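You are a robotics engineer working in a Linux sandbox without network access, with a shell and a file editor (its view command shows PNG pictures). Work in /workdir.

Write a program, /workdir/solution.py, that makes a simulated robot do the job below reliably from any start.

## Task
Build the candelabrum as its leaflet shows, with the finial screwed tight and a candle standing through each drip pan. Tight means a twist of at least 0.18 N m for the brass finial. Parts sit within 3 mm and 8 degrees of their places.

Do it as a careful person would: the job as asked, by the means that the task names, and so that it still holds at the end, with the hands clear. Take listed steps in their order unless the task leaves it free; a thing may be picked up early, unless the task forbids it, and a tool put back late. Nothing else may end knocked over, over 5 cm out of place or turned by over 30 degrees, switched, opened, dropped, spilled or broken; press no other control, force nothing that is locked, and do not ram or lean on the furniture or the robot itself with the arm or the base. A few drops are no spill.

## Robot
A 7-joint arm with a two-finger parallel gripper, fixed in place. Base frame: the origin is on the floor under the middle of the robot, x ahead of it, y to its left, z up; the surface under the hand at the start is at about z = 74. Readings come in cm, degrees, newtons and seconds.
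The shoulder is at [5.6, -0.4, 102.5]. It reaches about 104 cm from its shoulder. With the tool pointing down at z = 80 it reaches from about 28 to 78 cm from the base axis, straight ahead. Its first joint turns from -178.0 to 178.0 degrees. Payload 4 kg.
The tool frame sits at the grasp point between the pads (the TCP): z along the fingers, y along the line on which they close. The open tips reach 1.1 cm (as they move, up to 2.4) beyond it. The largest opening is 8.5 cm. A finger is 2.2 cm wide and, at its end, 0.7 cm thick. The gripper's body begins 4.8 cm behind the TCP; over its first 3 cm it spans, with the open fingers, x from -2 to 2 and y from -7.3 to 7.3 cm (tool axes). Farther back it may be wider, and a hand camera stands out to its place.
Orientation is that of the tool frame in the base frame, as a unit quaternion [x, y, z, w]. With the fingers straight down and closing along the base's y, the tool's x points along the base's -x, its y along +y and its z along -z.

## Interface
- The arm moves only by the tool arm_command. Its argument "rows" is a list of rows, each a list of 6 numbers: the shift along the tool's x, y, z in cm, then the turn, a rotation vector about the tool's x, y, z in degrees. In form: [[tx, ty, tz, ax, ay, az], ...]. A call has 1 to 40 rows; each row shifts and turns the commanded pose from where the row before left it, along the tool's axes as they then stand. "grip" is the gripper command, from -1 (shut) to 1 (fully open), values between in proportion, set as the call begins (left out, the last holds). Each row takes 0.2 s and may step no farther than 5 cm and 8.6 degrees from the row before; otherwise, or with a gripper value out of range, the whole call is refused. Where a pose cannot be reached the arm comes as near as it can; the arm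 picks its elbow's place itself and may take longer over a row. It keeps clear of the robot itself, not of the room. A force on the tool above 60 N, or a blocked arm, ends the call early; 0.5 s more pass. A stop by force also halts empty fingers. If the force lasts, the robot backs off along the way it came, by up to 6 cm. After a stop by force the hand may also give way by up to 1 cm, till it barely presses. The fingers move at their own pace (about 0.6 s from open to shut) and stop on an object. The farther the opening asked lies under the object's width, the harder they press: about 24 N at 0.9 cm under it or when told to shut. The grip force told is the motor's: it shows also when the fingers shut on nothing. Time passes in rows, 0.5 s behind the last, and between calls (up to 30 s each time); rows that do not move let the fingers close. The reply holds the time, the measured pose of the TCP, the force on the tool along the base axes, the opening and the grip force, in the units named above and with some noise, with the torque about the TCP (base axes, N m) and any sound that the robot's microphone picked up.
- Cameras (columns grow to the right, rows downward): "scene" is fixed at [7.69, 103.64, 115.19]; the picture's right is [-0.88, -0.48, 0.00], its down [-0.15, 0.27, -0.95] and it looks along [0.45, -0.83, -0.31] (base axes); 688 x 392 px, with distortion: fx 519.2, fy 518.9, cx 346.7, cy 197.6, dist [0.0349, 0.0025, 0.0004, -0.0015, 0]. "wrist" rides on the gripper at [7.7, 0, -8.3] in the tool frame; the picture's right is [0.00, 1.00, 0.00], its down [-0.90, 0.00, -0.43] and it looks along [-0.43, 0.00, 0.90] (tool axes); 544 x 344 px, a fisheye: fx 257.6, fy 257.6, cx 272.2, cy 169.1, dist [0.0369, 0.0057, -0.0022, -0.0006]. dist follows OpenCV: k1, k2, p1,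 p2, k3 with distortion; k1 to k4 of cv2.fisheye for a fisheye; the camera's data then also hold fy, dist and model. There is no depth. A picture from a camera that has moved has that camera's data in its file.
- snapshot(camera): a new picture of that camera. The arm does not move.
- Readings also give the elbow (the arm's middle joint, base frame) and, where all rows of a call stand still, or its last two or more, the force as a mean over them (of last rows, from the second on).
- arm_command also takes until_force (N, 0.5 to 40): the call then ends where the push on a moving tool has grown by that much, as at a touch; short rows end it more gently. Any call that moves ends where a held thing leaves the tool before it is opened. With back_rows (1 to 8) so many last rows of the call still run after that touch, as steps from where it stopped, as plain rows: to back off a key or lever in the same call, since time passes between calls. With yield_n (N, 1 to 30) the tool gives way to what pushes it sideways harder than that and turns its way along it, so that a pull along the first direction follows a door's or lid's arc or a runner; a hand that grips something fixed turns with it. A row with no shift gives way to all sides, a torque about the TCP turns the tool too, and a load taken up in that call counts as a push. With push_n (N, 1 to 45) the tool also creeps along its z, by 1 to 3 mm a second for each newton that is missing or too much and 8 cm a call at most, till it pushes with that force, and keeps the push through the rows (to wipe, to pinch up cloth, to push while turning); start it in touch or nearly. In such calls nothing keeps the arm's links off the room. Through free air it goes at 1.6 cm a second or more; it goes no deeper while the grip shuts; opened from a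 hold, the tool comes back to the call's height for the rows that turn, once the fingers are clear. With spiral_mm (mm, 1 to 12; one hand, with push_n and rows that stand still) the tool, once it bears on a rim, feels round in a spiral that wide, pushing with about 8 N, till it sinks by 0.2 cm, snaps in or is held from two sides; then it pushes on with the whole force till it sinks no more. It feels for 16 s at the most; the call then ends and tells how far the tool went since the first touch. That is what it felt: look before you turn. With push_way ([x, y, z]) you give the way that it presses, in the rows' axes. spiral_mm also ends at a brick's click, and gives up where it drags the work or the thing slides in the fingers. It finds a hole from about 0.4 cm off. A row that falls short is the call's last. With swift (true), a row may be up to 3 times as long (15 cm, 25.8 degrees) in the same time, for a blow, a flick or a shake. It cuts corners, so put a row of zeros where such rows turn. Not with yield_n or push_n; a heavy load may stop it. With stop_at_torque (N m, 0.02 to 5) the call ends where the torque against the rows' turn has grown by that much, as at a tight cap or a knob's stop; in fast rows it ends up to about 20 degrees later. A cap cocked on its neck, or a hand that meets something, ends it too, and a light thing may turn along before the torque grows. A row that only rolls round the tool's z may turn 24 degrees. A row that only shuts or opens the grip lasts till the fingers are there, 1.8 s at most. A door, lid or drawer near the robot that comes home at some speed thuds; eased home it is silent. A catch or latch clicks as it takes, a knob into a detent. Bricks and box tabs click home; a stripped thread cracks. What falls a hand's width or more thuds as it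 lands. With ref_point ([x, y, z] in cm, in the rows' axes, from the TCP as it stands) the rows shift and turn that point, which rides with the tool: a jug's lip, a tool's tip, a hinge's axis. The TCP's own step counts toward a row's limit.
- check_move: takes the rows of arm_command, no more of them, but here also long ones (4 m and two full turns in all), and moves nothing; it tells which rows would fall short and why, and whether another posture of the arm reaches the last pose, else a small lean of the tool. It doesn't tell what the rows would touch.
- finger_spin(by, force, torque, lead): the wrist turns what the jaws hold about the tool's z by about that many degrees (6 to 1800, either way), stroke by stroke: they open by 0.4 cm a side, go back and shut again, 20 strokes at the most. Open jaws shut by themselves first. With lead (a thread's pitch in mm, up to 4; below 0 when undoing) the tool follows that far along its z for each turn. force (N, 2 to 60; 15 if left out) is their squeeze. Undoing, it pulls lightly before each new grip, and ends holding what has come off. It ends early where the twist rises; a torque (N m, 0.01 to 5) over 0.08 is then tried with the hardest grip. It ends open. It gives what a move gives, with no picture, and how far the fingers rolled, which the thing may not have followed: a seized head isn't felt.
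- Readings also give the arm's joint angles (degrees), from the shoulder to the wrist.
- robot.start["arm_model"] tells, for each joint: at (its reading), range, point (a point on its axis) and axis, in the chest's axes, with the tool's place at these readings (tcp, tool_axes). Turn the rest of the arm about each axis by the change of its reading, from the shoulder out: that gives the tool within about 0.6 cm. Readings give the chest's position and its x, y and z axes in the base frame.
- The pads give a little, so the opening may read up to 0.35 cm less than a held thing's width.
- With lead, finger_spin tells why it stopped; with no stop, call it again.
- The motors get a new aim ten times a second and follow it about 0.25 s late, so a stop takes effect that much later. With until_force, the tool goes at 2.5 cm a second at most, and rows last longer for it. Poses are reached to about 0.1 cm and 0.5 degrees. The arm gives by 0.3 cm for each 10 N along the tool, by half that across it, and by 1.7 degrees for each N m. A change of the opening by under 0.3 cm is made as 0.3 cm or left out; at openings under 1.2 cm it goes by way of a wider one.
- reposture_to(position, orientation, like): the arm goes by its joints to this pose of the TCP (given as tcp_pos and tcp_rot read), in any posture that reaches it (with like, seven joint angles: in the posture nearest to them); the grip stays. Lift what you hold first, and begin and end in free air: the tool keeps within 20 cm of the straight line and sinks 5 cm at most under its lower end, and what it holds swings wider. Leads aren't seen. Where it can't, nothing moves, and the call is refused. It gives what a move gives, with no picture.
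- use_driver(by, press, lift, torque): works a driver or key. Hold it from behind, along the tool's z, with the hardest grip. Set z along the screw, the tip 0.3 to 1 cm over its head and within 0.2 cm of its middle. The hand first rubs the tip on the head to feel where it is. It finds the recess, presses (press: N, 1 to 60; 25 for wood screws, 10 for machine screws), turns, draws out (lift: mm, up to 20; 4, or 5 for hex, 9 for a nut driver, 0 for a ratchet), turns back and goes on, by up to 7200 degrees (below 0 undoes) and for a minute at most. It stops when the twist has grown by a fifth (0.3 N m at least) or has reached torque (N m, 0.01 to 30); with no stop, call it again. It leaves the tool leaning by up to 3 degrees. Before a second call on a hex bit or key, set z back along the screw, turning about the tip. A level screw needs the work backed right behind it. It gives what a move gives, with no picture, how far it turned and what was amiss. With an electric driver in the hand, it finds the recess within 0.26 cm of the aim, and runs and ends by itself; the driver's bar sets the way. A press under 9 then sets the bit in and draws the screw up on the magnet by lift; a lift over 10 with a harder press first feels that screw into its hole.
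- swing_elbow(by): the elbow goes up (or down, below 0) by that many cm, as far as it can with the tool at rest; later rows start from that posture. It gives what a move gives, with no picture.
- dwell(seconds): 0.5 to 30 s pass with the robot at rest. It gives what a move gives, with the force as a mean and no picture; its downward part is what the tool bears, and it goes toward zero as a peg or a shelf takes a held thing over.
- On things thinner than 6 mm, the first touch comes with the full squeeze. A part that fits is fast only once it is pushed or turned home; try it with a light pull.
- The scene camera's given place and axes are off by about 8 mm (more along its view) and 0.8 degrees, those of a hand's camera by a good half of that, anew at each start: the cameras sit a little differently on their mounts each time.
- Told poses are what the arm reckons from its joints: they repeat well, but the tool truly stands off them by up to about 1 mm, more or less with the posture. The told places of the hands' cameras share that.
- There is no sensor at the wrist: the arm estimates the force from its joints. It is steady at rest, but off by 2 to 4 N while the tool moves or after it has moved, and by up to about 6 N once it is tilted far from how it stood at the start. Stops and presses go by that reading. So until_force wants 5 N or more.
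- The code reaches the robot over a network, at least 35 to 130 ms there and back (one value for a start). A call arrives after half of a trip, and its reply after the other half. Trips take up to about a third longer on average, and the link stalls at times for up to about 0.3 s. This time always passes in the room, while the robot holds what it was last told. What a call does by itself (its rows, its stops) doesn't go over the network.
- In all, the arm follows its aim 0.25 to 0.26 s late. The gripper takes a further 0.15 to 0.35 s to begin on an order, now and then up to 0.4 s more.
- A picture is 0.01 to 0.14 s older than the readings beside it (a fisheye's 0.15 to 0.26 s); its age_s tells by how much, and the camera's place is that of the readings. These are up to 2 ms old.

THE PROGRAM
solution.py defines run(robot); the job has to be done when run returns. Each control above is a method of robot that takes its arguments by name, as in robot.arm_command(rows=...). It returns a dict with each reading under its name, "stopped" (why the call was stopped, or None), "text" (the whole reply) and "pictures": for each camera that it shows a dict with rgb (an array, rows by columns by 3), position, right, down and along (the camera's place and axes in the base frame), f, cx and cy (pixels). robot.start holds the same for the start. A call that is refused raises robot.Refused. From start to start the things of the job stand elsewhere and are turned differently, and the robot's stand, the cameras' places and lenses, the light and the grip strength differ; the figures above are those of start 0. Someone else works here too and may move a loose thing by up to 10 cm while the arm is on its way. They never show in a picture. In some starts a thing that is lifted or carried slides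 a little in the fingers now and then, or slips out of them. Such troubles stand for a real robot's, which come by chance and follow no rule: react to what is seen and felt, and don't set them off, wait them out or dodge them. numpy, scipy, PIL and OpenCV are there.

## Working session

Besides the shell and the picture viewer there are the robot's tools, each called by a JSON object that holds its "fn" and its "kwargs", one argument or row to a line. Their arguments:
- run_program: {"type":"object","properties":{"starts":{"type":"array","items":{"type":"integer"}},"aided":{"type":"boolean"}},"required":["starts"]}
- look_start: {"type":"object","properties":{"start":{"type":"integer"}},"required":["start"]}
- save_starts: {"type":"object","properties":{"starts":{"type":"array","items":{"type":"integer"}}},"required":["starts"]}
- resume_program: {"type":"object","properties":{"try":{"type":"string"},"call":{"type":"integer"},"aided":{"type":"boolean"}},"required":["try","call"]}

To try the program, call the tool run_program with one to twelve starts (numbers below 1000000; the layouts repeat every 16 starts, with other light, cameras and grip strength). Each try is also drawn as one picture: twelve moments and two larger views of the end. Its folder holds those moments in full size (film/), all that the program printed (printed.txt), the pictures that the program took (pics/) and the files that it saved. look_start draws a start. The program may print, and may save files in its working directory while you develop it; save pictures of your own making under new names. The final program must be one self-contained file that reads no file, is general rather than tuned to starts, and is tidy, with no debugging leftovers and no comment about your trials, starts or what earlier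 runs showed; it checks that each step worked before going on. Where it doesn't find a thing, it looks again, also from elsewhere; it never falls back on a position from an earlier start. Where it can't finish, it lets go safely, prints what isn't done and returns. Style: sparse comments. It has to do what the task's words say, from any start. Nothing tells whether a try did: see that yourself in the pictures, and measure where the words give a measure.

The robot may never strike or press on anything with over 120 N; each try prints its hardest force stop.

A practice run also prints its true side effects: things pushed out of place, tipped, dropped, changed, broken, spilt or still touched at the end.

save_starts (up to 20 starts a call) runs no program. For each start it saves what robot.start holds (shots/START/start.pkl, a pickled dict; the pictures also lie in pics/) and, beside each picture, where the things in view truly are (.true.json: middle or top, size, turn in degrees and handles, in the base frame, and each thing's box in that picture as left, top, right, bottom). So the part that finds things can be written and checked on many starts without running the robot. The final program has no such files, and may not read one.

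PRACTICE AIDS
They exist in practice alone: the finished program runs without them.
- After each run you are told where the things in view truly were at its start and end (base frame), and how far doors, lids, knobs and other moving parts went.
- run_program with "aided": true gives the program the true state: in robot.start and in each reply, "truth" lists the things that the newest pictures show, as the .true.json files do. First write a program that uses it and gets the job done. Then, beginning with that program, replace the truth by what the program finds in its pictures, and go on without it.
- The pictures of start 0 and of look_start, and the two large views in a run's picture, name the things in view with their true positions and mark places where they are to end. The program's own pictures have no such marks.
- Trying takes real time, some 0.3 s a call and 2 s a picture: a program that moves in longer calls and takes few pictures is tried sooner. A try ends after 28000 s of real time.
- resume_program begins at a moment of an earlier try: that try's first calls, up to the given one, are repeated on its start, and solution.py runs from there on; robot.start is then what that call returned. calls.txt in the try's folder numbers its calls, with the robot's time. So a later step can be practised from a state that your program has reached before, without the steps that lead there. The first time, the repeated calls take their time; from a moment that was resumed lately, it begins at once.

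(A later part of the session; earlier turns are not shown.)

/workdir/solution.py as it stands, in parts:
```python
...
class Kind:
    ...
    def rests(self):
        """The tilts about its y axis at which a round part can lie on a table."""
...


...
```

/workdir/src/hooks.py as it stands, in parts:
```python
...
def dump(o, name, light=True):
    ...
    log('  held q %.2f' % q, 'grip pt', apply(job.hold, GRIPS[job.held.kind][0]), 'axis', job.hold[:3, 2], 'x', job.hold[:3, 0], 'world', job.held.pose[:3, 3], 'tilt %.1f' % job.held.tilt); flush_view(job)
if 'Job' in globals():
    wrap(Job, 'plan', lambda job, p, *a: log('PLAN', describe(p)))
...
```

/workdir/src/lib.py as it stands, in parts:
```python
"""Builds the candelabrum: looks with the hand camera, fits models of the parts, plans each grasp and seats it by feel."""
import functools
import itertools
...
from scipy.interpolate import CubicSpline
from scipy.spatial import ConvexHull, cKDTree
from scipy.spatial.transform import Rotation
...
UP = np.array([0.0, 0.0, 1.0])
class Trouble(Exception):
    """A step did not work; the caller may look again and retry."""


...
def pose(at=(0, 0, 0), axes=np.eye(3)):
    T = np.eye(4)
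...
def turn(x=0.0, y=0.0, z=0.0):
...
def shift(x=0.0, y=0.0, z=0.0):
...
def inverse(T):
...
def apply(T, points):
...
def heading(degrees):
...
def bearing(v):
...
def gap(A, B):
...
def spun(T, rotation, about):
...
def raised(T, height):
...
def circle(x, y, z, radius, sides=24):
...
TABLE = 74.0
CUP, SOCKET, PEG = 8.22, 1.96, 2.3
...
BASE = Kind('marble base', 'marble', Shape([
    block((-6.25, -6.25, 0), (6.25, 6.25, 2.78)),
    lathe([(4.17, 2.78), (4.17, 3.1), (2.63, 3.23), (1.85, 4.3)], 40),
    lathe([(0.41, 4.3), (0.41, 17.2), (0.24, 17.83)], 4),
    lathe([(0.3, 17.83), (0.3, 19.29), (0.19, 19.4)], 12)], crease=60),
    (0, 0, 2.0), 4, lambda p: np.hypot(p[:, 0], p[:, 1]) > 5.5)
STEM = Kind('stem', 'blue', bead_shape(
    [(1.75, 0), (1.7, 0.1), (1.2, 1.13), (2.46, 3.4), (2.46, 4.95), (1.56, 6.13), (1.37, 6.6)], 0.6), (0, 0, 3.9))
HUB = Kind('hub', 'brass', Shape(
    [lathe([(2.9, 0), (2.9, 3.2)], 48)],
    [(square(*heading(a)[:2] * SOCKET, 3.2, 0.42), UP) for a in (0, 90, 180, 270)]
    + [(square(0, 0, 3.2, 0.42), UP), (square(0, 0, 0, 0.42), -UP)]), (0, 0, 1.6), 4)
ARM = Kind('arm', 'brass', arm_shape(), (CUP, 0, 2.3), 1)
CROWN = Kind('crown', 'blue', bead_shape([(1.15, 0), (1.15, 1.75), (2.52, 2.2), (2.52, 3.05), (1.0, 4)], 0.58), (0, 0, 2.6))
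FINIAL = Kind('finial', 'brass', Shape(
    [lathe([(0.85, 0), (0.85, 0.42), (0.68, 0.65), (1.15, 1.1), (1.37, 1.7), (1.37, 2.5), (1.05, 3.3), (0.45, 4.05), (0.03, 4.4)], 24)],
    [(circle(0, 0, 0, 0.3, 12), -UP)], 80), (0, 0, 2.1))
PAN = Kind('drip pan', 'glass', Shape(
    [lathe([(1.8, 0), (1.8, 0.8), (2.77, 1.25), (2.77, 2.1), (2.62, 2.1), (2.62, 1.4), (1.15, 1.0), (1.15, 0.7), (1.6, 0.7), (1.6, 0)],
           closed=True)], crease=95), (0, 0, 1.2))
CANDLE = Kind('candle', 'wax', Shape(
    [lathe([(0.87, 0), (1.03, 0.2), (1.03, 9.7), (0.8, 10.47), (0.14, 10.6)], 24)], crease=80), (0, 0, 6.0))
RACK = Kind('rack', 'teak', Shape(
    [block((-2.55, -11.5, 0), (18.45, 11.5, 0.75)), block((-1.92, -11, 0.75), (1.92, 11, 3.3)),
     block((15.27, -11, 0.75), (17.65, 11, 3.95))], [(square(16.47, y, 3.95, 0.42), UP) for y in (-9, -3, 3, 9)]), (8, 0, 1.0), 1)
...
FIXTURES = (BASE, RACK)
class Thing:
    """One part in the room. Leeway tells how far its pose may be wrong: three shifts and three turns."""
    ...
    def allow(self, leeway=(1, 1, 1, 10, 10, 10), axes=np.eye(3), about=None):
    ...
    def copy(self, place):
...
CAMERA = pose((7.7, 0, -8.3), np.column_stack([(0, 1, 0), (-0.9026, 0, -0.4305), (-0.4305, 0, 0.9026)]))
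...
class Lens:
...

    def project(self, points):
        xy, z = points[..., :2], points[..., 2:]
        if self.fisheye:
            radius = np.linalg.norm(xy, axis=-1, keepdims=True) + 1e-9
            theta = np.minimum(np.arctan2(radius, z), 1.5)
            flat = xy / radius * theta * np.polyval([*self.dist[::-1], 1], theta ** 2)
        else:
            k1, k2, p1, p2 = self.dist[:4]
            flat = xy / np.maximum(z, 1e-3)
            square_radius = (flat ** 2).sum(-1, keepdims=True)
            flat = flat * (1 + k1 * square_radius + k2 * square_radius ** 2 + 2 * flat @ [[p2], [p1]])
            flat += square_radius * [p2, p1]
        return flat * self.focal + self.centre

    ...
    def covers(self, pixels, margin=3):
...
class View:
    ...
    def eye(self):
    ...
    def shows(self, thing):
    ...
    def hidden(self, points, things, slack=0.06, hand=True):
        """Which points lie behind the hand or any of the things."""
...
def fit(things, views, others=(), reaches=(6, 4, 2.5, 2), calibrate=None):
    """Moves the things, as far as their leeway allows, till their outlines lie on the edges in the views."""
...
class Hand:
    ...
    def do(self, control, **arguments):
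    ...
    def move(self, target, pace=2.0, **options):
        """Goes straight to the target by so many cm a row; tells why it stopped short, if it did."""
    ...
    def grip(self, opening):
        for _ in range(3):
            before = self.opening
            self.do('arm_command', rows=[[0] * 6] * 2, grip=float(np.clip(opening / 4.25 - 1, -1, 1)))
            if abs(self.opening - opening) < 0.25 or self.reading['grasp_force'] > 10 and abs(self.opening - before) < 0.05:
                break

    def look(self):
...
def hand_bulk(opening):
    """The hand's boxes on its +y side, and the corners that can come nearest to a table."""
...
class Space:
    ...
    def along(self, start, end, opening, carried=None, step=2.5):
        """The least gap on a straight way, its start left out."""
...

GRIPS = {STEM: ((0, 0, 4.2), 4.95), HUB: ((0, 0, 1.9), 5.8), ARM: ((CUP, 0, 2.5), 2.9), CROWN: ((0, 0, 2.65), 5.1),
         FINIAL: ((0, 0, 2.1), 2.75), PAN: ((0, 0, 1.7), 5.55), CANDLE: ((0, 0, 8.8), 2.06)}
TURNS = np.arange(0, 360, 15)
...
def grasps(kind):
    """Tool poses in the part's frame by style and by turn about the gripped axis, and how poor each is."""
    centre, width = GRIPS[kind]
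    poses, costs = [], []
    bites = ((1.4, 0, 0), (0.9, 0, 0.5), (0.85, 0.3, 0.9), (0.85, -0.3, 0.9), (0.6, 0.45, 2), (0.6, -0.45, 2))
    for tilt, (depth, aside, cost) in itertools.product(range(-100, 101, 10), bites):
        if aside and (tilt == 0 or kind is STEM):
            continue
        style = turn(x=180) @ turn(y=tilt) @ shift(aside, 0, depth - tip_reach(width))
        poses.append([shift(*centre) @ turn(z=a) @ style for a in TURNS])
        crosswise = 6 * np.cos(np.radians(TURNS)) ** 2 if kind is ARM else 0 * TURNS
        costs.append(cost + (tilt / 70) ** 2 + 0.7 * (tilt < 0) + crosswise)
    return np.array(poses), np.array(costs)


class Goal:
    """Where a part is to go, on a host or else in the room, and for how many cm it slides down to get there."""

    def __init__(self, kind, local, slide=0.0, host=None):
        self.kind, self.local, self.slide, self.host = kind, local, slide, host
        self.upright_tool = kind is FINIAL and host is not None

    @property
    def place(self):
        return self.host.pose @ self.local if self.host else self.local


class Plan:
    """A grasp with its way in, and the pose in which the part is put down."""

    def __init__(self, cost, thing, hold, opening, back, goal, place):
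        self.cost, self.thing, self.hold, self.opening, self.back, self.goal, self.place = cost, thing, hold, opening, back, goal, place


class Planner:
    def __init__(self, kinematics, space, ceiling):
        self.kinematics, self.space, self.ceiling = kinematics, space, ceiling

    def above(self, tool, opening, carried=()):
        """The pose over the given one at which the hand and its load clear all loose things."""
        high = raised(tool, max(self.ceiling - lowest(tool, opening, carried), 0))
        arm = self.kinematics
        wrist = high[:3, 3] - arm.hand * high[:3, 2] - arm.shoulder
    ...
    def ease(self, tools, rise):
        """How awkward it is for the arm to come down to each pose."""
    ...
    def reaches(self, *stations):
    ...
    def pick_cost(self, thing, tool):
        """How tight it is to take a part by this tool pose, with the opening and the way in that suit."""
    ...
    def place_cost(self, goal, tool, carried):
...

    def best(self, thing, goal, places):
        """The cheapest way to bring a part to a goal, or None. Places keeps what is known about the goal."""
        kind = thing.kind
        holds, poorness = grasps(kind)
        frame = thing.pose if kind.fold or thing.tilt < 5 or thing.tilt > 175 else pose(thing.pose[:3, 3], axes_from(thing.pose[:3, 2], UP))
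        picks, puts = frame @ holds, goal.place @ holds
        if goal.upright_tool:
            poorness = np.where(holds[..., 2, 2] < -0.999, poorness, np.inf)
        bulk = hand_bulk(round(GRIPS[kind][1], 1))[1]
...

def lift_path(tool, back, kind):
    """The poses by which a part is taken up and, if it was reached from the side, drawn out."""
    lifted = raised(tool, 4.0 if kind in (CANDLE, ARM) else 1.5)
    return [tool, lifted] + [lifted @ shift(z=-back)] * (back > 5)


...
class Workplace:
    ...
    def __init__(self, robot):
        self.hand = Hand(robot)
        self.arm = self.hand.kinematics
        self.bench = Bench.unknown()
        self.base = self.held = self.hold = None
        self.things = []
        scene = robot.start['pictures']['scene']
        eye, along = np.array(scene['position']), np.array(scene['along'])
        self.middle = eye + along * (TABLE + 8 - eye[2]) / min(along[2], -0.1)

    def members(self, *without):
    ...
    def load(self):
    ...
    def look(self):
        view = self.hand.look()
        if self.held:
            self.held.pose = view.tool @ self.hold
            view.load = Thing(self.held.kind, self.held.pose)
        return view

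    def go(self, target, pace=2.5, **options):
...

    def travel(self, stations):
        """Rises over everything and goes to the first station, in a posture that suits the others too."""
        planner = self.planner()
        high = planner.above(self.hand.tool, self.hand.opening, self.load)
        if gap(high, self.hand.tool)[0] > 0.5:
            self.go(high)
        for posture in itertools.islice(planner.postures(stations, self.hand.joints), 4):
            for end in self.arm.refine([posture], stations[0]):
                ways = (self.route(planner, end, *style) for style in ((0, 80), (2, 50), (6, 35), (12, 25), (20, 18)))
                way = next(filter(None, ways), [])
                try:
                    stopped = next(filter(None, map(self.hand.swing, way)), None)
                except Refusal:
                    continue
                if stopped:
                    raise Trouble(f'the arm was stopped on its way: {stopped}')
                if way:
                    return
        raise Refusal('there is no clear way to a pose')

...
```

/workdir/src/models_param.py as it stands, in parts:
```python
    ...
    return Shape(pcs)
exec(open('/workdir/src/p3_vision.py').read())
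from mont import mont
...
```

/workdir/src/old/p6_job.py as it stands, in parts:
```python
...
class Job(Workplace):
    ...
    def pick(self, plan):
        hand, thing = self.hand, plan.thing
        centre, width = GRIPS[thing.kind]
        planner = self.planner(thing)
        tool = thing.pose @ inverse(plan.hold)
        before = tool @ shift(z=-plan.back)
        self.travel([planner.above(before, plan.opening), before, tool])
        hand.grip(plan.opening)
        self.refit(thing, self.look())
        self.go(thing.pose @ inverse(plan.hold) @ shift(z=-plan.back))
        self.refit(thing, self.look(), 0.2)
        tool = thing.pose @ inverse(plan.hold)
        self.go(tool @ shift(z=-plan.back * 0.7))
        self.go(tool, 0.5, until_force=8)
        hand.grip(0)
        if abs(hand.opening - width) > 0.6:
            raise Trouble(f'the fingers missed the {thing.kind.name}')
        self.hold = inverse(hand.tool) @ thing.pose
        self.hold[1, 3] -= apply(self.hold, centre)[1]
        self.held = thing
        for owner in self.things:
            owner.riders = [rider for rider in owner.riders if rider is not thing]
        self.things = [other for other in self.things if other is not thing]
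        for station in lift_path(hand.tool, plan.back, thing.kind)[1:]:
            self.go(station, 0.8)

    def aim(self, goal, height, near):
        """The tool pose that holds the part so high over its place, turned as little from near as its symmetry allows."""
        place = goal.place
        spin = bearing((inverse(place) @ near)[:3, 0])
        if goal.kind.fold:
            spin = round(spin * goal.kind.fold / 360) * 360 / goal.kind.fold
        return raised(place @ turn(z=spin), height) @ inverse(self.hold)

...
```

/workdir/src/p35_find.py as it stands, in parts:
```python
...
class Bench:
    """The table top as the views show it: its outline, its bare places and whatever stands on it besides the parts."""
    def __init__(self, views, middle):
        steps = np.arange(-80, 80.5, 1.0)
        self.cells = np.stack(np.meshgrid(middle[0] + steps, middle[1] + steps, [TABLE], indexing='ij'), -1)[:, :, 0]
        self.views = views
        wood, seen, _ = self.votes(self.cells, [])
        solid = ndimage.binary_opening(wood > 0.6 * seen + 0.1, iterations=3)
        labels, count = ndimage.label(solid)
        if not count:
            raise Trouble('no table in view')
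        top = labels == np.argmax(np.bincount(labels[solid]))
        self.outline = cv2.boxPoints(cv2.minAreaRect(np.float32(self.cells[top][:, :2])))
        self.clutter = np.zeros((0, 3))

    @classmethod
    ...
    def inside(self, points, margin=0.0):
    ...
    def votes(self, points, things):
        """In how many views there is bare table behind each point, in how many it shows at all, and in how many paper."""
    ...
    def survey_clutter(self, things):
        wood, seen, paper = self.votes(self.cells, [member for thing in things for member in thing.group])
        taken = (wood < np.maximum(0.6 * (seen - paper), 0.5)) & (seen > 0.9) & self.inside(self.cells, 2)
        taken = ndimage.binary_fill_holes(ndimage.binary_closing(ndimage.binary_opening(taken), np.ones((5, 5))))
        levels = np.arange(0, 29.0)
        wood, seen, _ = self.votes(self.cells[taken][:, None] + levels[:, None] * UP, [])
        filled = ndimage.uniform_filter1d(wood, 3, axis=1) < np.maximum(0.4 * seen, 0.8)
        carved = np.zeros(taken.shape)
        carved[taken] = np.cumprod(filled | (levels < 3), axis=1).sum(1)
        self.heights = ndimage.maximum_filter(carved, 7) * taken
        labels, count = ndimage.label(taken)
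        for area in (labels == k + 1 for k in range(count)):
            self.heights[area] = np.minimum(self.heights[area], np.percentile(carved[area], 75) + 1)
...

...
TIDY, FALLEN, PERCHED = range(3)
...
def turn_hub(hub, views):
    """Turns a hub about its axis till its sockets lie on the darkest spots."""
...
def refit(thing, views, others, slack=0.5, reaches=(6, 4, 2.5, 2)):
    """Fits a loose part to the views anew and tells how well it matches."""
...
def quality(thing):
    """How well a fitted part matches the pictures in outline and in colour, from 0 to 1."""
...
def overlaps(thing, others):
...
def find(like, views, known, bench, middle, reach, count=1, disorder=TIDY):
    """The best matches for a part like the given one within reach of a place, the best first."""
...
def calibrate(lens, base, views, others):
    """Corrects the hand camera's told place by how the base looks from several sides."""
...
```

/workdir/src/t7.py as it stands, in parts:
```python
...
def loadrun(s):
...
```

```bash
cd /workdir/src; python - <<'E'
def sub(f,a,b,n=1):
    s=open(f).read(); assert a in s,(f,a); open(f,'w').write(s.replace(a,b,n))
sub('p1_geometry.py','import functools','import copy\nimport functools')
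sub('p1_geometry.py','from scipy.spatial import','from scipy.optimize import linear_sum_assignment\nfrom scipy.spatial import')
sub('p1_geometry.py','''    """A step did not work; the caller may look again and retry."""
''','''    """A step did not work; the leads are places to look at before trying again."""

    def __init__(self, message, leads=()):
        super().__init__(message)
        self.leads = list(leads)
''')
sub('p3_vision.py','''    def project(self, points):
        return self.lens.project(apply(inverse(self.camera)''','''    def moved_to(self, tool):
        other = copy.copy(self)
        other.tool, other.told = tool, tool @ CAMERA
        return other

    def project(self, points):
        return self.lens.project(apply(inverse(self.camera)''')
sub('p35_find.py','''        self.clutter = np.zeros((0, 3))
''','''        self.clutter, self.explained = np.zeros((0, 3)), []
''')
sub('p35_find.py','''        wood, seen, paper = self.votes(self.cells, [member for thing in things for member in thing.group])
''','''        """Takes for clutter whatever neither these things nor those given before explain."""
        self.explained += [Thing(member.kind, member.pose) for thing in things for member in thing.group]
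        wood, seen, paper = self.votes(self.cells, self.explained)
''')
s=open('p5_plan.py').read()
a=s.index('class Goal:'); b=s.index('class Planner:')
s=s[:a]+'''class Goal:
    """Where a part is to go, on a host or else on the table, and for how many cm it slides down to get there."""

    def __init__(self, kind, local, slide=0.0, host=None):
        self.kind, self.local, self.slide, self.host = kind, local, slide, host
        self.upright_tool = kind is FINIAL and host is not None
        self.part = None

    @property
    def place(self):
        return self.host.pose @ self.local if self.host else self.local


class Plan:
    """A grasp with its way in, for the sake of a goal."""

    def __init__(self, cost, thing, hold, opening, back, goal):
        self.cost, self.thing, self.hold, self.opening, self.back, self.goal = cost, thing, hold, opening, back, goal


'''+s[b:]
a=s.index('    def best(self, thing, goal, places):'); b=s.index('def lift_path')
s=s[:a]+'''    def putting(self, goal, tools):
        """How awkward it is to let go of a part at each tool pose."""
        askew = goal.upright_tool & (tools[..., 2, 2] > -0.99)
        costs = np.where(askew | ~over_table(goal.kind, tools), np.inf, 6 * tools[..., 2, 1] ** 2)
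        possible = np.isfinite(costs)
        if possible.any():
            costs[possible] += self.ease(tools[possible], goal.slide + 2)
        return costs

    def placing(self, goal, hold, joints):
        """The best pose at a goal for a part that is held, with its cost."""
        places = np.array([goal.place @ turn(z=a) for a in TURNS[::len(TURNS) // (goal.kind.fold or len(TURNS))]])
        tools = places @ inverse(hold)
        postures, awkward = self.kinematics.postures(tools)
        costs = self.putting(goal, tools) + np.min(np.abs(postures - joints).max(-1) / 150 + np.isinf(awkward) * 9, axis=1)
        best = (np.inf, None)
        for k in np.argsort(costs):
            if costs[k] < best[0]:
                best = min(best, (costs[k] + self.place_cost(goal, tools[k], apply(hold, goal.kind.hull)), places[k]), key=cost_of)
        return best

    def best(self, thing, goal):
        """The cheapest way to bring a part to a goal, or None."""
        kind = thing.kind
        holds, poorness = grasps(kind)
        if 30 < thing.tilt < 150:
            centre, up = pose(GRIPS[kind][0]), thing.pose[2, :3]
            holds = centre @ turn(z=bearing(up) % 15) @ inverse(centre) @ holds
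        picks, puts = thing.pose @ holds, goal.place @ holds
        putting = self.putting(goal, puts)
        possible = over_table(kind, picks) & np.isfinite(putting).any(1)[:, None]
        taking = np.full(poorness.shape, np.inf)
        if possible.any():
            taking[possible] = poorness[possible] + 6 * picks[possible][:, 2, 1] ** 2 + self.ease(picks[possible], 5)
        stride = len(TURNS) // (kind.fold or len(TURNS))
        queue, places, best = [], {}, None
        for style, a in zip(*np.nonzero(np.isfinite(taking))):
            turns = np.arange(a % stride, len(TURNS), stride)
            turns = turns[np.argsort(putting[style, turns])]
            turns = turns[np.isfinite(putting[style, turns])]
            if len(turns):
                queue.append((taking[style, a] + putting[style, turns[0]], style, a, turns))
        for least, style, a, turns in sorted(queue, key=cost_of)[:1200]:
            if best and least + 0.8 > best.cost:
                break
            cost, opening, back = self.pick_cost(thing, picks[style, a])
            cost += taking[style, a]
            for b in turns:
                if cost + putting[style, b] + 0.4 >= (best.cost if best else np.inf):
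                    break
                if (style, b) not in places:
                    places[style, b] = self.place_cost(goal, puts[style, b], apply(inverse(holds[style, b]), kind.hull))
                total = cost + putting[style, b] + places[style, b]
                if total < (best.cost if best else np.inf):
                    best = Plan(total, thing, inverse(holds[style, a]), opening, back, goal)
        return best


def cost_of(option):
    return option[0]


def over_table(kind, tools):
    bulk = hand_bulk(round(GRIPS[kind][1], 1))[1]
    return (tools[..., 2, :3] @ bulk.T).min(-1) + tools[..., 2, 3] > TABLE + 0.15


def resting_attitudes(kind):
    """How a part may be put down on the way: upright, and on its side or leaning so that it falls upright."""
    if kind is ARM:
        leans = np.array([turn(x=90) @ turn(x=a, y=b) for a in range(-12, 13) for b in range(-12, 13)])
        side = leans[np.argmin(((kind.balance - kind.hull) @ leans[:, 2, :3].T).max(0))]
        mirror = np.diag([1.0, -1, 1, 1])
        return [], [side, mirror @ side @ mirror]
    tilt = kind.rests[np.argmin(np.abs(kind.rests - 90))]
    return [np.eye(4)] * (kind is not CANDLE), [turn(y=tilt if 60 < tilt < 120 else 72)]


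'''+s[b:]
s=s.replace("ARM: ((CUP, 0, 2.5), 2.9)","ARM: ((CUP, 0, 2.5), 2.88)")
s=s.replace("for tilt, (depth, aside, cost) in itertools.product(range(-100, 101, 10), bites):","for tilt, (depth, aside, cost) in itertools.product(range(-180, 180, 10), bites):")
s=s.replace("costs.append(cost + (tilt / 70) ** 2 + 0.7 * (tilt < 0) + crosswise)","costs.append(cost + (min(abs(tilt), 100) / 70) ** 2 + 0.7 * (tilt < 0) + crosswise)")
open('p5_plan.py','w').write(s)
sub('p6_job.py',"        view = self.hand.look()\n","        view = self.view = self.hand.look()\n")
sub('p6_job.py',"self.base = self.held = self.hold = None\n        self.things = []","self.base = Thing(BASE)\n        self.view = self.held = self.hold = None\n        self.things, self.way_out = [], []")
sub('p6_job.py','''        planner = self.planner()
        high = planner.above(self.hand.tool, self.hand.opening, self.load)
        if gap(high, self.hand.tool)[0] > 0.5:
            self.go(high)
        for posture''','''        planner = self.planner()
        self.rise(planner)
        for posture''')
sub('p6_job.py','''    def travel(self, stations):''','''    def withdraw(self):
        while self.way_out:
            self.go(self.way_out.pop(0), 1.0)

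    def rise(self, planner):
        self.withdraw()
        high = planner.above(self.hand.tool, self.hand.opening, self.load)
        if gap(high, self.hand.tool)[0] > 0.5:
            self.go(high)

    def travel(self, stations):''')
E
mv p6_job.py p6_room.py
cat > p7_stock.py <<'E'


# ---------------------------------------------------------------- keeping track of the parts

KIT = {BASE: 1, RACK: 1, STEM: 1, CROWN: 1, CANDLE: 4, HUB: 1, PAN: 4, ARM: 4, FINIAL: 1}
GOOD, POOR = 0.5, 0.33


class Stock(Workplace):
    """Knows where every part is, and notices when one is no longer there."""

    disorders = (TIDY,)

    def lacking(self, kind):
        if kind is BASE:
            return int(self.base.quality < POOR)
        return KIT[kind] - sum(thing.kind is kind for thing in [*self.members(), self.held] if thing)

    def complete(self):
        return not any(self.lacking(kind) for kind in KIT)

    def others(self, thing):
        return [other for other in self.things if other is not thing]

    def forget(self, thing):
        thing.quality = 0.0
        if thing is not self.base:
            self.things = self.others(thing)

    def check(self, views):
        """Forgets the things that do not show where they were, and returns those places."""
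        leads = []
        for thing in list(self.things):
            near = [view for view in views if view.shows(thing) and np.linalg.norm(view.eye - thing.centre) < 45]
            twin = thing.copy(thing.pose)
            refit(twin, sorted(near, key=lambda view: np.linalg.norm(view.eye - thing.centre))[:4], self.others(thing), 0.3, (3, 2))
            if not any(len(edges.local) > 0.5 * edges.whole for edges in twin.matches):
                continue
            if twin.quality < POOR:
                self.forget(thing)
                leads.append(thing.centre)
            elif twin.quality > GOOD and (len(near) > 2 or np.linalg.norm(twin.centre - thing.centre) > 0.3):
                thing.put(twin.pose)
        return leads

    def watch(self):
        view = self.look()
        leads = self.check([view])
        if leads:
            raise Trouble('something is no longer where it was', leads)
        return view

    def discover(self, kind, views, middle, reach, disorders):
        """Adds what the views show of the lacking parts of a kind; returns the places of doubtful matches."""
        like = self.base if kind is BASE else Thing(kind)
        while self.lacking(kind):
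            found = [thing for disorder in disorders
                     for thing in find(like, views, self.others(like), self.bench, middle, reach, self.lacking(kind), disorder)]
            found.sort(key=lambda thing: -thing.quality)
            if not found or found[0].quality < GOOD:
                return [thing.centre for thing in found[:self.lacking(kind)] if thing.quality > 0.2]
            if kind is BASE:
                self.base.put(found[0].pose)
                self.base.quality = found[0].quality
                self.things = [self.base, *self.others(self.base)]
            for thing in found:
                if self.lacking(kind) and thing.quality >= GOOD and (kind is RACK or not overlaps(thing, self.things)):
                    self.things.append(thing)
        return []

    def review(self, views, middle, reach):
        """Brings what is known up to date with the views; returns the places that want a closer look."""
        before = self.check(views)
        known = [thing for thing in self.things if thing.quality]
        leads = [place for kind in KIT for place in self.discover(kind, views, middle, reach, (TIDY,) if kind in FIXTURES else self.disorders)]
        if FALLEN in self.disorders:
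            leads += [place for kind in KIT if kind not in FIXTURES for place in self.discover(kind, views, middle, reach, (PERCHED,))]
        self.bench.survey_clutter([thing for thing in self.things if thing not in known])
        return before + leads

    def survey(self, offset):
        views = self.sweep(offset)
        if self.hand.wood is None:
            self.hand.wood = np.median([view.wood for view in views], axis=0)
        for view in views:
            view.wood = self.hand.wood
        self.bench = Bench(views, self.middle)
        self.bench.survey_clutter(self.things)
        if not self.things:
            views = views + self.meet_base(views)
        return self.review(views, self.middle, 75)

    def meet_base(self, views):
        """Finds the base and, by close views of it, the camera's true place."""
        for guess in find(self.base, views, [], self.bench, self.middle, 50)[:2]:
            close = self.views_of(guess.centre + 4 * UP)
            for base in find(self.base, close, [], self.bench, guess.centre, 16)[:1]:
                calibrate(self.hand.lens, base, close, [])
                seen = [view for view in views if refit(base.copy(base.pose), [view], [], 0.3, (3, 2)) > POOR]
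                if calibrate(self.hand.lens, base, close + seen, []) > 0.62:
                    self.base, self.things, base.quality = base, [base], quality(base)
                    return close
        self.hand.lens.error = np.eye(4)
        raise Trouble('the marble base was not found')

    def take_stock(self, leads=(), sweeps=2):
        """Looks till every part is accounted for: first at the given places, then all over the bench."""
        leads = list(leads)
        for sweep in range(sweeps + 1):
            visited = []
            while leads and len(visited) < 6 and not self.complete():
                place = leads.pop(0)
                if all(np.linalg.norm((place - other)[:2]) > 6 for other in visited):
                    visited.append(place)
                    leads += self.review(self.views_of(place), place, 30)
            if self.complete() or sweep == sweeps:
                break
            leads = self.survey(13 * sweep)
        self.disorders = (TIDY, FALLEN)

    def free_spots(self, planner, near, count=3):
        """Bare places on the table within easy reach."""
        cells = self.bench.cells[::2, ::2].reshape(-1, 3)
        out = np.linalg.norm((cells - self.arm.shoulder)[:, :2], axis=1)
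        cells = cells[(out > 36) & (out < 68) & self.bench.inside(cells, 8)]
        room = cKDTree(planner.space.points[:, :2]).query(cells[:, :2])[0]
        room = np.minimum(room, np.linalg.norm((cells - self.base.centre)[:, :2], axis=1) - 14)
        merit = np.minimum(room, 13) - np.linalg.norm(cells - near, axis=1) / 12 - 2 * ~self.bench.inside(cells, 14)
        merit -= np.abs(np.linalg.norm((cells - self.arm.shoulder)[:, :2], axis=1) - 55) / 8
        spots = []
        for k in np.argsort(-merit):
            if len(spots) < count and room[k] > 4 and all(np.linalg.norm(cells[k] - spot) > 10 for spot in spots):
                spots.append(cells[k])
        return spots
E
cat > p8_job.py <<'E'


# ---------------------------------------------------------------- handling parts

REGRASP = 11.0


def parking(kind, attitude, spot, yaw):
    place = turn(z=yaw) @ attitude
    place = pose((spot - apply(place, kind.shape.middle)) * [1, 1, 0]) @ place
    return Goal(kind, raised(place, TABLE - apply(place, kind.hull)[:, 2].min()))


class Job(Stock):
    def choose(self, goals):
        """The next move towards filling the goals: straight to one, or else to where a better grasp can be had."""
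        kind = goals[0].kind
        things = [thing for thing in self.things if thing.kind is kind]
        if not things or self.lacking(BASE):
            raise Trouble(f'the {(BASE if things else kind).name} was not found')
        plans = [[planner.best(thing, goal) for goal in goals] for thing, planner in zip(things, map(self.planner, things))]
        costs = np.array([[min(plan.cost, REGRASP) if plan else REGRASP + 1 for plan in row] for row in plans])
        i, j = min(zip(*linear_sum_assignment(costs)), key=lambda pair: costs[pair])
        if costs[i, j] < REGRASP:
            return plans[i][j]
        options = [(plan.cost, plan) for row in plans for plan in row if plan]
        options += [option for thing in things for option in self.detours(thing, goals)]
        if not options:
            raise Trouble(f'there is no way to grasp the {kind.name}')
        return min(options, key=cost_of)[1]

    def detours(self, thing, goals):
        """Plans that put a part down elsewhere, each with its cost all the way to a goal."""
        kind, planner = thing.kind, self.planner(thing)
        upright, lying = resting_attitudes(kind)

        def onward(place, targets):
            later = Thing(kind, place if kind is not PAN else pose(place[:3, 3] * [1, 1, 0] + TABLE * UP))
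            return min([plan.cost for plan in (planner.best(later, goal) for goal in targets) if plan], default=np.inf)

        for spot in self.free_spots(planner, thing.centre):
            standing = [parking(kind, attitude, spot, 0) for attitude in upright]
            laid = [parking(kind, attitude, spot, yaw) for attitude in lying for yaw in range(0, 360, 30)]
            for parkings, targets in ((standing, goals), (laid, goals), (laid, standing)):
                plans = (planner.best(thing, goal) for goal in parkings)
                options = [(plan.cost + onward(plan.goal.place, targets) + 2, plan) for plan in plans if plan]
                options = [option for option in options if np.isfinite(option[0])]
                if options:
                    return options
        return []

    def holding(self):
        return abs(self.hand.opening - GRIPS[self.held.kind][1]) < 0.6 and self.hand.reading['grasp_force'] > 8

    def refit_held(self, view):
        """Finds how the part sits in the fingers; it may have slid or swivelled between the pads."""
        kind, load, view.load = self.held.kind, view.load, None
        centre = apply(self.hold, GRIPS[kind][0])
        slips = [(0, 0, 0)] + list(itertools.product((0, -0.6, 0.6), (0, 0.6, 1.2), (0, -12, 12, -25, 25, -40, 40)))
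        best = None
        for k, (x, z, swivel) in enumerate(slips):
            twin = Thing(kind, view.tool @ shift(x, 0, z) @ spun(self.hold, (0, swivel, 0), centre))
            twin.allow([0.3, 0.1, 0.3, 1.5, 6, 2], view.tool[:3, :3], apply(twin.pose, GRIPS[kind][0]))
            fit([twin], [view], self.things, (9, 6, 4, 2.5, 2))
            if kind is HUB:
                turn_hub(twin, [view])
                fit([twin], [view], self.things, (4, 2.5, 2))
            twin.quality = quality(twin)
            best = twin if best is None or twin.quality > best.quality else best
            if best.quality > (0.55 if k == 0 else 0.72):
                break
        view.load = load
        if best.quality > POOR:
            self.hold = inverse(view.tool) @ best.pose
            self.held.pose = load.pose = best.pose
        return best.quality

    def pick(self, plan):
        hand, thing = self.hand, plan.thing
        centre, width = GRIPS[thing.kind]
        planned, others = thing.pose, self.others(thing)

        def grasp(back=0.0):
            return thing.pose @ inverse(plan.hold) @ shift(z=-back)

        self.travel([self.planner().above(grasp(plan.back), plan.opening), grasp(plan.back), grasp()])
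        hand.grip(plan.opening)
        high = self.watch()
        refit(thing, [high], others, 0.2, (3, 2))
        self.go(grasp(plan.back))
        if refit(thing, [high, self.watch()], others, 0.3, (5, 3, 2)) < POOR or gap(planned, thing.pose)[0] > 1.5:
            self.forget(thing)
            raise Trouble(f'the {thing.kind.name} does not lie as it seemed to', [thing.centre])
        self.way_out = [grasp(plan.back)]
        self.go(grasp(3.5), 1.0)
        if hand.move(grasp(), 0.4, until_force=9) and gap(hand.tool, grasp())[0] > 0.35:
            self.forget(thing)
            raise Trouble(f'the fingers met something on their way to the {thing.kind.name}', [thing.centre])
        hand.grip(0)
        self.things, self.held, self.hold = others, thing, inverse(hand.tool) @ thing.pose
        self.hold[1, 3] -= apply(self.hold, centre)[1]
        if not self.holding():
            self.held = None
            hand.grip(plan.opening)
            raise Trouble(f'the fingers missed the {thing.kind.name}', [thing.centre])
        self.way_out = lift_path(hand.tool, plan.back, thing.kind)[1:]
        self.withdraw()

    def aim(self, goal, height, near):
        """The tool pose that holds the part so high over its place, turned as little from near as its symmetry allows."""
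        place = goal.place
        spin = bearing((inverse(place) @ near)[:3, 0])
        if goal.kind.fold:
            spin = round(spin * goal.kind.fold / 360) * 360 / goal.kind.fold
        return raised(place @ turn(z=spin), height) @ inverse(self.hold)

    def height_over(self, goal):
        return (self.hand.tool @ self.hold)[2, 3] - goal.place[2, 3]

    def vantage(self, goal, near):
        """A pose beside the way in from which the camera sees past the part to its place."""
        planner, opening = self.planner(), self.hand.opening
        entry = self.aim(goal, goal.slide + 1.8, near)
        mouth = goal.place[:3, 3] + UP * goal.slide * (goal.kind is not ARM)
        rim = np.vstack([circle(*mouth, 2.0, 8), circle(*mouth - 2 * UP, 2.0, 8)])
        options = [(9.0, entry)]
        for way in [0 * UP] + [out * heading(a) for out in (3, 5.5, 8) for a in range(0, 360, 30)]:
            tool = pose(way) @ entry
            view = self.view.moved_to(tool)
            unseen = ~view.lens.covers(view.project(rim), 25) | view.hidden(rim, [Thing(goal.kind, tool @ self.hold)])
            options.append((6 * unseen.mean() + np.linalg.norm(way) / 8 + np.linalg.norm(view.eye - mouth) / 10, tool))
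        for _, tool in sorted(options, key=cost_of):
            high = planner.above(tool, opening, self.load)
            room = min(planner.space.along(a, b, opening, self.load[0]) for a, b in ((high, tool), (entry, tool)))
            if room > 0.8 and planner.reaches(high, tool, entry):
                return tool
        return entry

    def sight(self, goal):
        """Looks at the part in the fingers and at its place."""
        view = self.look()
        if self.refit_held(view) < POOR:
            raise Trouble(f'the {goal.kind.name} does not show in the fingers')
        leads = self.check([view])
        if leads:
            raise Trouble('something is no longer where it was', leads)
        if goal.host:
            refit(self.base, [view], self.others(self.base), 0.2, (4, 2.5, 2))
            self.base.quality = max(self.base.quality, GOOD)
        if goal.host not in (None, self.base):
            fit([goal.host.allow([0.1, 0.1, 0.05, 0.5, 0.5, 1.5])], [view], self.things, (3, 2))

    def settle(self, target):
        for _ in range(3):
            self.go(target, 1.0)
            distance, angle = gap(self.hand.tool, target)
            if distance < 0.035 and angle < 0.2:
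                break

    def lower(self, goal, near):
        """Slides the part down till it bears on something."""
        hand = self.hand
        for height, pace in ((goal.slide - 3, 0.1), (0.6, 0.4), (-0.3, 0.08)):
            for _ in range(2):
                if height > -0.3 and not 0.5 < height < self.height_over(goal):
                    break
                before = self.height_over(goal)
                stopped = hand.move(self.aim(goal, height, near), pace, until_force=7 if pace < 0.2 else 9)
                if not self.holding():
                    raise Trouble(f'the {goal.kind.name} left the fingers')
                if not stopped:
                    break
                if pace < 0.2 or before - self.height_over(goal) < 0.3:
                    return
                pace = 0.15

    def put(self, goal, near):
        planner, hand, hold = self.planner(), self.hand, self.hold
        vantage = self.vantage(goal, near) if goal.host else self.aim(goal, 3, near)
        high = planner.above(vantage, hand.opening, self.load)
        self.travel([high, vantage, self.aim(goal, goal.slide, near), self.aim(goal, 0, near)])
        self.sight(goal)
        if gap(hold, self.hold)[0] > 1.2 or gap(hold, self.hold)[1] > 8:
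            raise Trouble(f'the {goal.kind.name} has slid in the fingers')
        for attempt in range(3):
            vantage = self.vantage(goal, near) if goal.host else self.aim(goal, 3, near)
            if gap(hand.tool, vantage)[0] > 1.5:
                self.go(vantage, 1.5)
                self.sight(goal)
            self.go(self.aim(goal, goal.slide + 1.8, near), 1.0)
            self.settle(self.aim(goal, goal.slide + 0.4, near))
            self.way_out = [self.aim(goal, goal.slide + 1.8, near)]
            self.lower(goal, near)
            self.refit_held(self.look())
            if self.height_over(goal) < (0.3 if goal.kind is not FINIAL or not goal.host else goal.slide - 0.2):
                return
            self.withdraw()
        raise Trouble(f'the {goal.kind.name} does not go home')

    def let_go(self):
        thing, hand = self.held, self.hand
        thing.pose = hand.tool @ self.hold
        hand.grip(GRIPS[thing.kind][1] + 1.2)
        self.held = None
        self.way_out = [hand.tool @ shift(z=-5)]
        return thing

    def seated(self, goal, views, near):
        """Whether the views show a part at the goal; if so it counts as built in from now on."""
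        refit(self.base, views, self.others(self.base), 0.2, (3, 2))
        self.base.quality = max(self.base.quality, GOOD)
        part = Thing(goal.kind, goal.place).allow([0.3, 0.3, 0.3, 3, 3, 3])
        fit([part], views, self.things, (4, 2.5, 2))
        part.quality = quality(part)
        off = np.linalg.norm(part.centre - apply(goal.place, goal.kind.anchor))
        if part.quality < 0.4 or off > (0.45 if goal.kind is ARM else 0.3) or part.tilt > 6:
            return False
        goal.part = part if goal.kind is ARM else Thing(goal.kind, goal.place)
        self.base.riders.append(goal.part)
        return True

    def screw(self):
        for _ in range(8):
            self.hand.do('finger_spin', by=1080, force=15, torque=0.27, lead=1.0)
            if 'twist' in self.hand.reading['text']:
                return

    def advance(self, goals):
        """Makes one move with one part."""
        targets = goals
        if not self.held:
            plan = self.choose(goals)
            self.pick(plan)
            targets = [plan.goal]
        planner, kind = self.planner(), self.held.kind
        options = [(*planner.placing(goal, self.hold, self.hand.joints), goal) for goal in targets]
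        if not np.isfinite(min(options, key=cost_of)[0]):
            parkings = [parking(kind, attitude, spot, yaw) for spot in self.free_spots(planner, self.held.centre)
                        for attitude in sum(resting_attitudes(kind), []) for yaw in range(0, 360, 45)]
            options = [(*planner.placing(goal, self.hold, self.hand.joints), goal) for goal in parkings]
        cost, near, goal = min(options, key=cost_of, default=(np.inf, None, None))
        if not np.isfinite(cost):
            raise Trouble(f'there is no place to put the {kind.name} down')
        self.put(goal, near)
        if goal.upright_tool:
            self.screw()
        thing = self.let_go()
        self.withdraw()
        view = self.look()
        if not goal.host and refit(thing, [view], self.things, 0.4) > GOOD:
            self.things.append(thing)
        elif not goal.host:
            self.take_stock([thing.centre])
        elif not self.seated(goal, [view], near):
            raise Trouble(f'the {kind.name} does not sit right', [thing.centre])

    def recover(self, trouble, goals):
        leads = trouble.leads
        if self.held and not self.holding():
            leads.insert(0, self.hand.tool[:3, 3] * [1, 1, 0] + (TABLE + 2) * UP)
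            self.held = None
        self.withdraw()
        for goal in goals:
            if self.lacking(goal.kind) and not self.lacking(BASE) and any(np.linalg.norm((lead - goal.place[:3, 3])[:2]) < 10 for lead in leads):
                self.seated(goal, self.views_of(apply(goal.place, goal.kind.anchor)), None)
        self.take_stock(leads)

    def fill(self, goals):
        """Brings a part to each of the goals, which are all of one kind."""
        setbacks, trouble = 0, None
        while trouble or not all(goal.part for goal in goals):
            try:
                if trouble:
                    self.recover(trouble, [goal for goal in goals if not goal.part])
                    trouble = None
                else:
                    self.advance([goal for goal in goals if not goal.part])
            except Trouble as setback:
                setbacks, trouble = setbacks + 1, setback
                if setbacks > 6 + len(goals):
                    raise
        return [goal.part for goal in goals]

    def steps(self):
        base = self.base
        yield [Goal(STEM, shift(z=4.3), 15.1, base)]
        yield [Goal(HUB, shift(z=10.9), 8.5, base)]
        hub = next(rider for rider in base.riders if rider.kind is HUB)
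        yield [Goal(ARM, turn(z=a) @ shift(SOCKET, 0, 3.2), PEG, hub) for a in (0, 90, 180, 270)]
        yield [Goal(CROWN, shift(z=14.1), 5.3, base)]
        yield [Goal(FINIAL, shift(z=18.1), 1.3, base)]
        arms = [rider for rider in base.riders if rider.kind is ARM]
        yield [Goal(PAN, shift(CUP, 0, 3.1), 0.7, arm) for arm in arms]
        yield [Goal(CANDLE, shift(CUP, 0, 1.4), 3.9, arm) for arm in arms]
E
../build.sh lib.py; cat > t11.py <<'E'
from t7 import *
class R:
    def __init__(s,n): s.start=pickle.load(open(f'../shots/{n}/start.pkl','rb'))
def offline(s):
    views,truth=loadrun(s); job=Job(R(s)); job.hand.lens=views[0].lens; job.hand.wood=views[0].wood
    job.sweep=lambda o:views[:10]
    def views_of(p):
        return sorted(views[10:],key=lambda v:np.linalg.norm(v.project(p)-[272,143]))[:3]
    job.views_of=views_of
    job.take_stock(sweeps=1); return job,truth
if __name__=='__main__':
  for s in map(int,sys.argv[1:]):
    t0=time.process_time(); job,truth=offline(s)
    print(s,'lacking',[k.name for k in KIT if job.lacking(k)],'minq %.2f'%min(t.quality for t in job.things),'%.0fs'%(time.process_time()-t0),flush=True)
    job.hand.robot=None; job.bench.views=[]; del job.sweep, job.views_of; dump(job,f'/tmp/job{s}.pkl')
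E
sed -i "s/^if 'Job' in globals():/if 'DEVRUN' in globals():/" hooks.py
(python t11.py 0 1 2 3 4 5 6 7 > /tmp/a.txt 2>&1 & python t11.py 8 9 10 11 12 13 14 15 > /tmp/b.txt 2>&1; wait); cat /tmp/a.txt /tmp/b.txt
```

```text
0 lacking [] minq 0.64 15s
1 lacking [] minq 0.61 17s
2 lacking [] minq 0.56 17s
3 lacking [] minq 0.62 19s
4 lacking [] minq 0.56 20s
5 lacking [] minq 0.58 18s
6 lacking [] minq 0.59 16s
7 lacking [] minq 0.61 17s
8 lacking ['arm'] minq 0.60 21s
9 lacking [] minq 0.46 17s
10 lacking [] minq 0.65 18s
11 lacking [] minq 0.63 16s
12 lacking [] minq 0.63 19s
13 lacking [] minq 0.59 16s
14 lacking [] minq 0.58 19s
15 lacking [] minq 0.61 18s
```

```bash
cd /workdir; ls; ls src; wc -l src/p*_*.py; cat build.sh
```

```text
build.sh
pics
runs
shots
solution.py
src
start0
v
P3.pkl
cam0.py
dev.py
e1.py
e2.py
e3.py
e4.py
exp_base.py
hooks.py
lib.py
meas.py
models_param.py
mont.py
old
p1_geometry.py
p2_parts.py
p35_find.py
p3_vision.py
p4_arm.py
p5_plan.py
p6_room.py
p7_stock.py
p8_job.py
shapefit.py
show.py
t1.py
t10.py
t11.py
t2.py
t3.py
t4.py
t5.py
t6.py
t7.py
t8.py
t9.py
x1.py
x2.py
x3.py
  213 src/p1_geometry.py
  144 src/p2_parts.py
  274 src/p35_find.py
  274 src/p3_vision.py
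  160 src/p4_arm.py
  276 src/p5_plan.py
  127 src/p6_room.py
  134 src/p7_stock.py
  294 src/p8_job.py
 1896 total
#!/bin/bash
# usage: build.sh out [extra files]
cd /workdir/src; out=$1; shift
cat $(ls p[0-9]*_*.py | sort -t_ -k1.2,1.2 -k1.3,1.3 | python -c "
import sys,re
n=[l.strip() for l in sys.stdin]
print(' '.join(sorted(n,key=lambda f:re.match(r'p(\d+)',f).group(1).ljust(2,'0'))))") "$@" > $out
```

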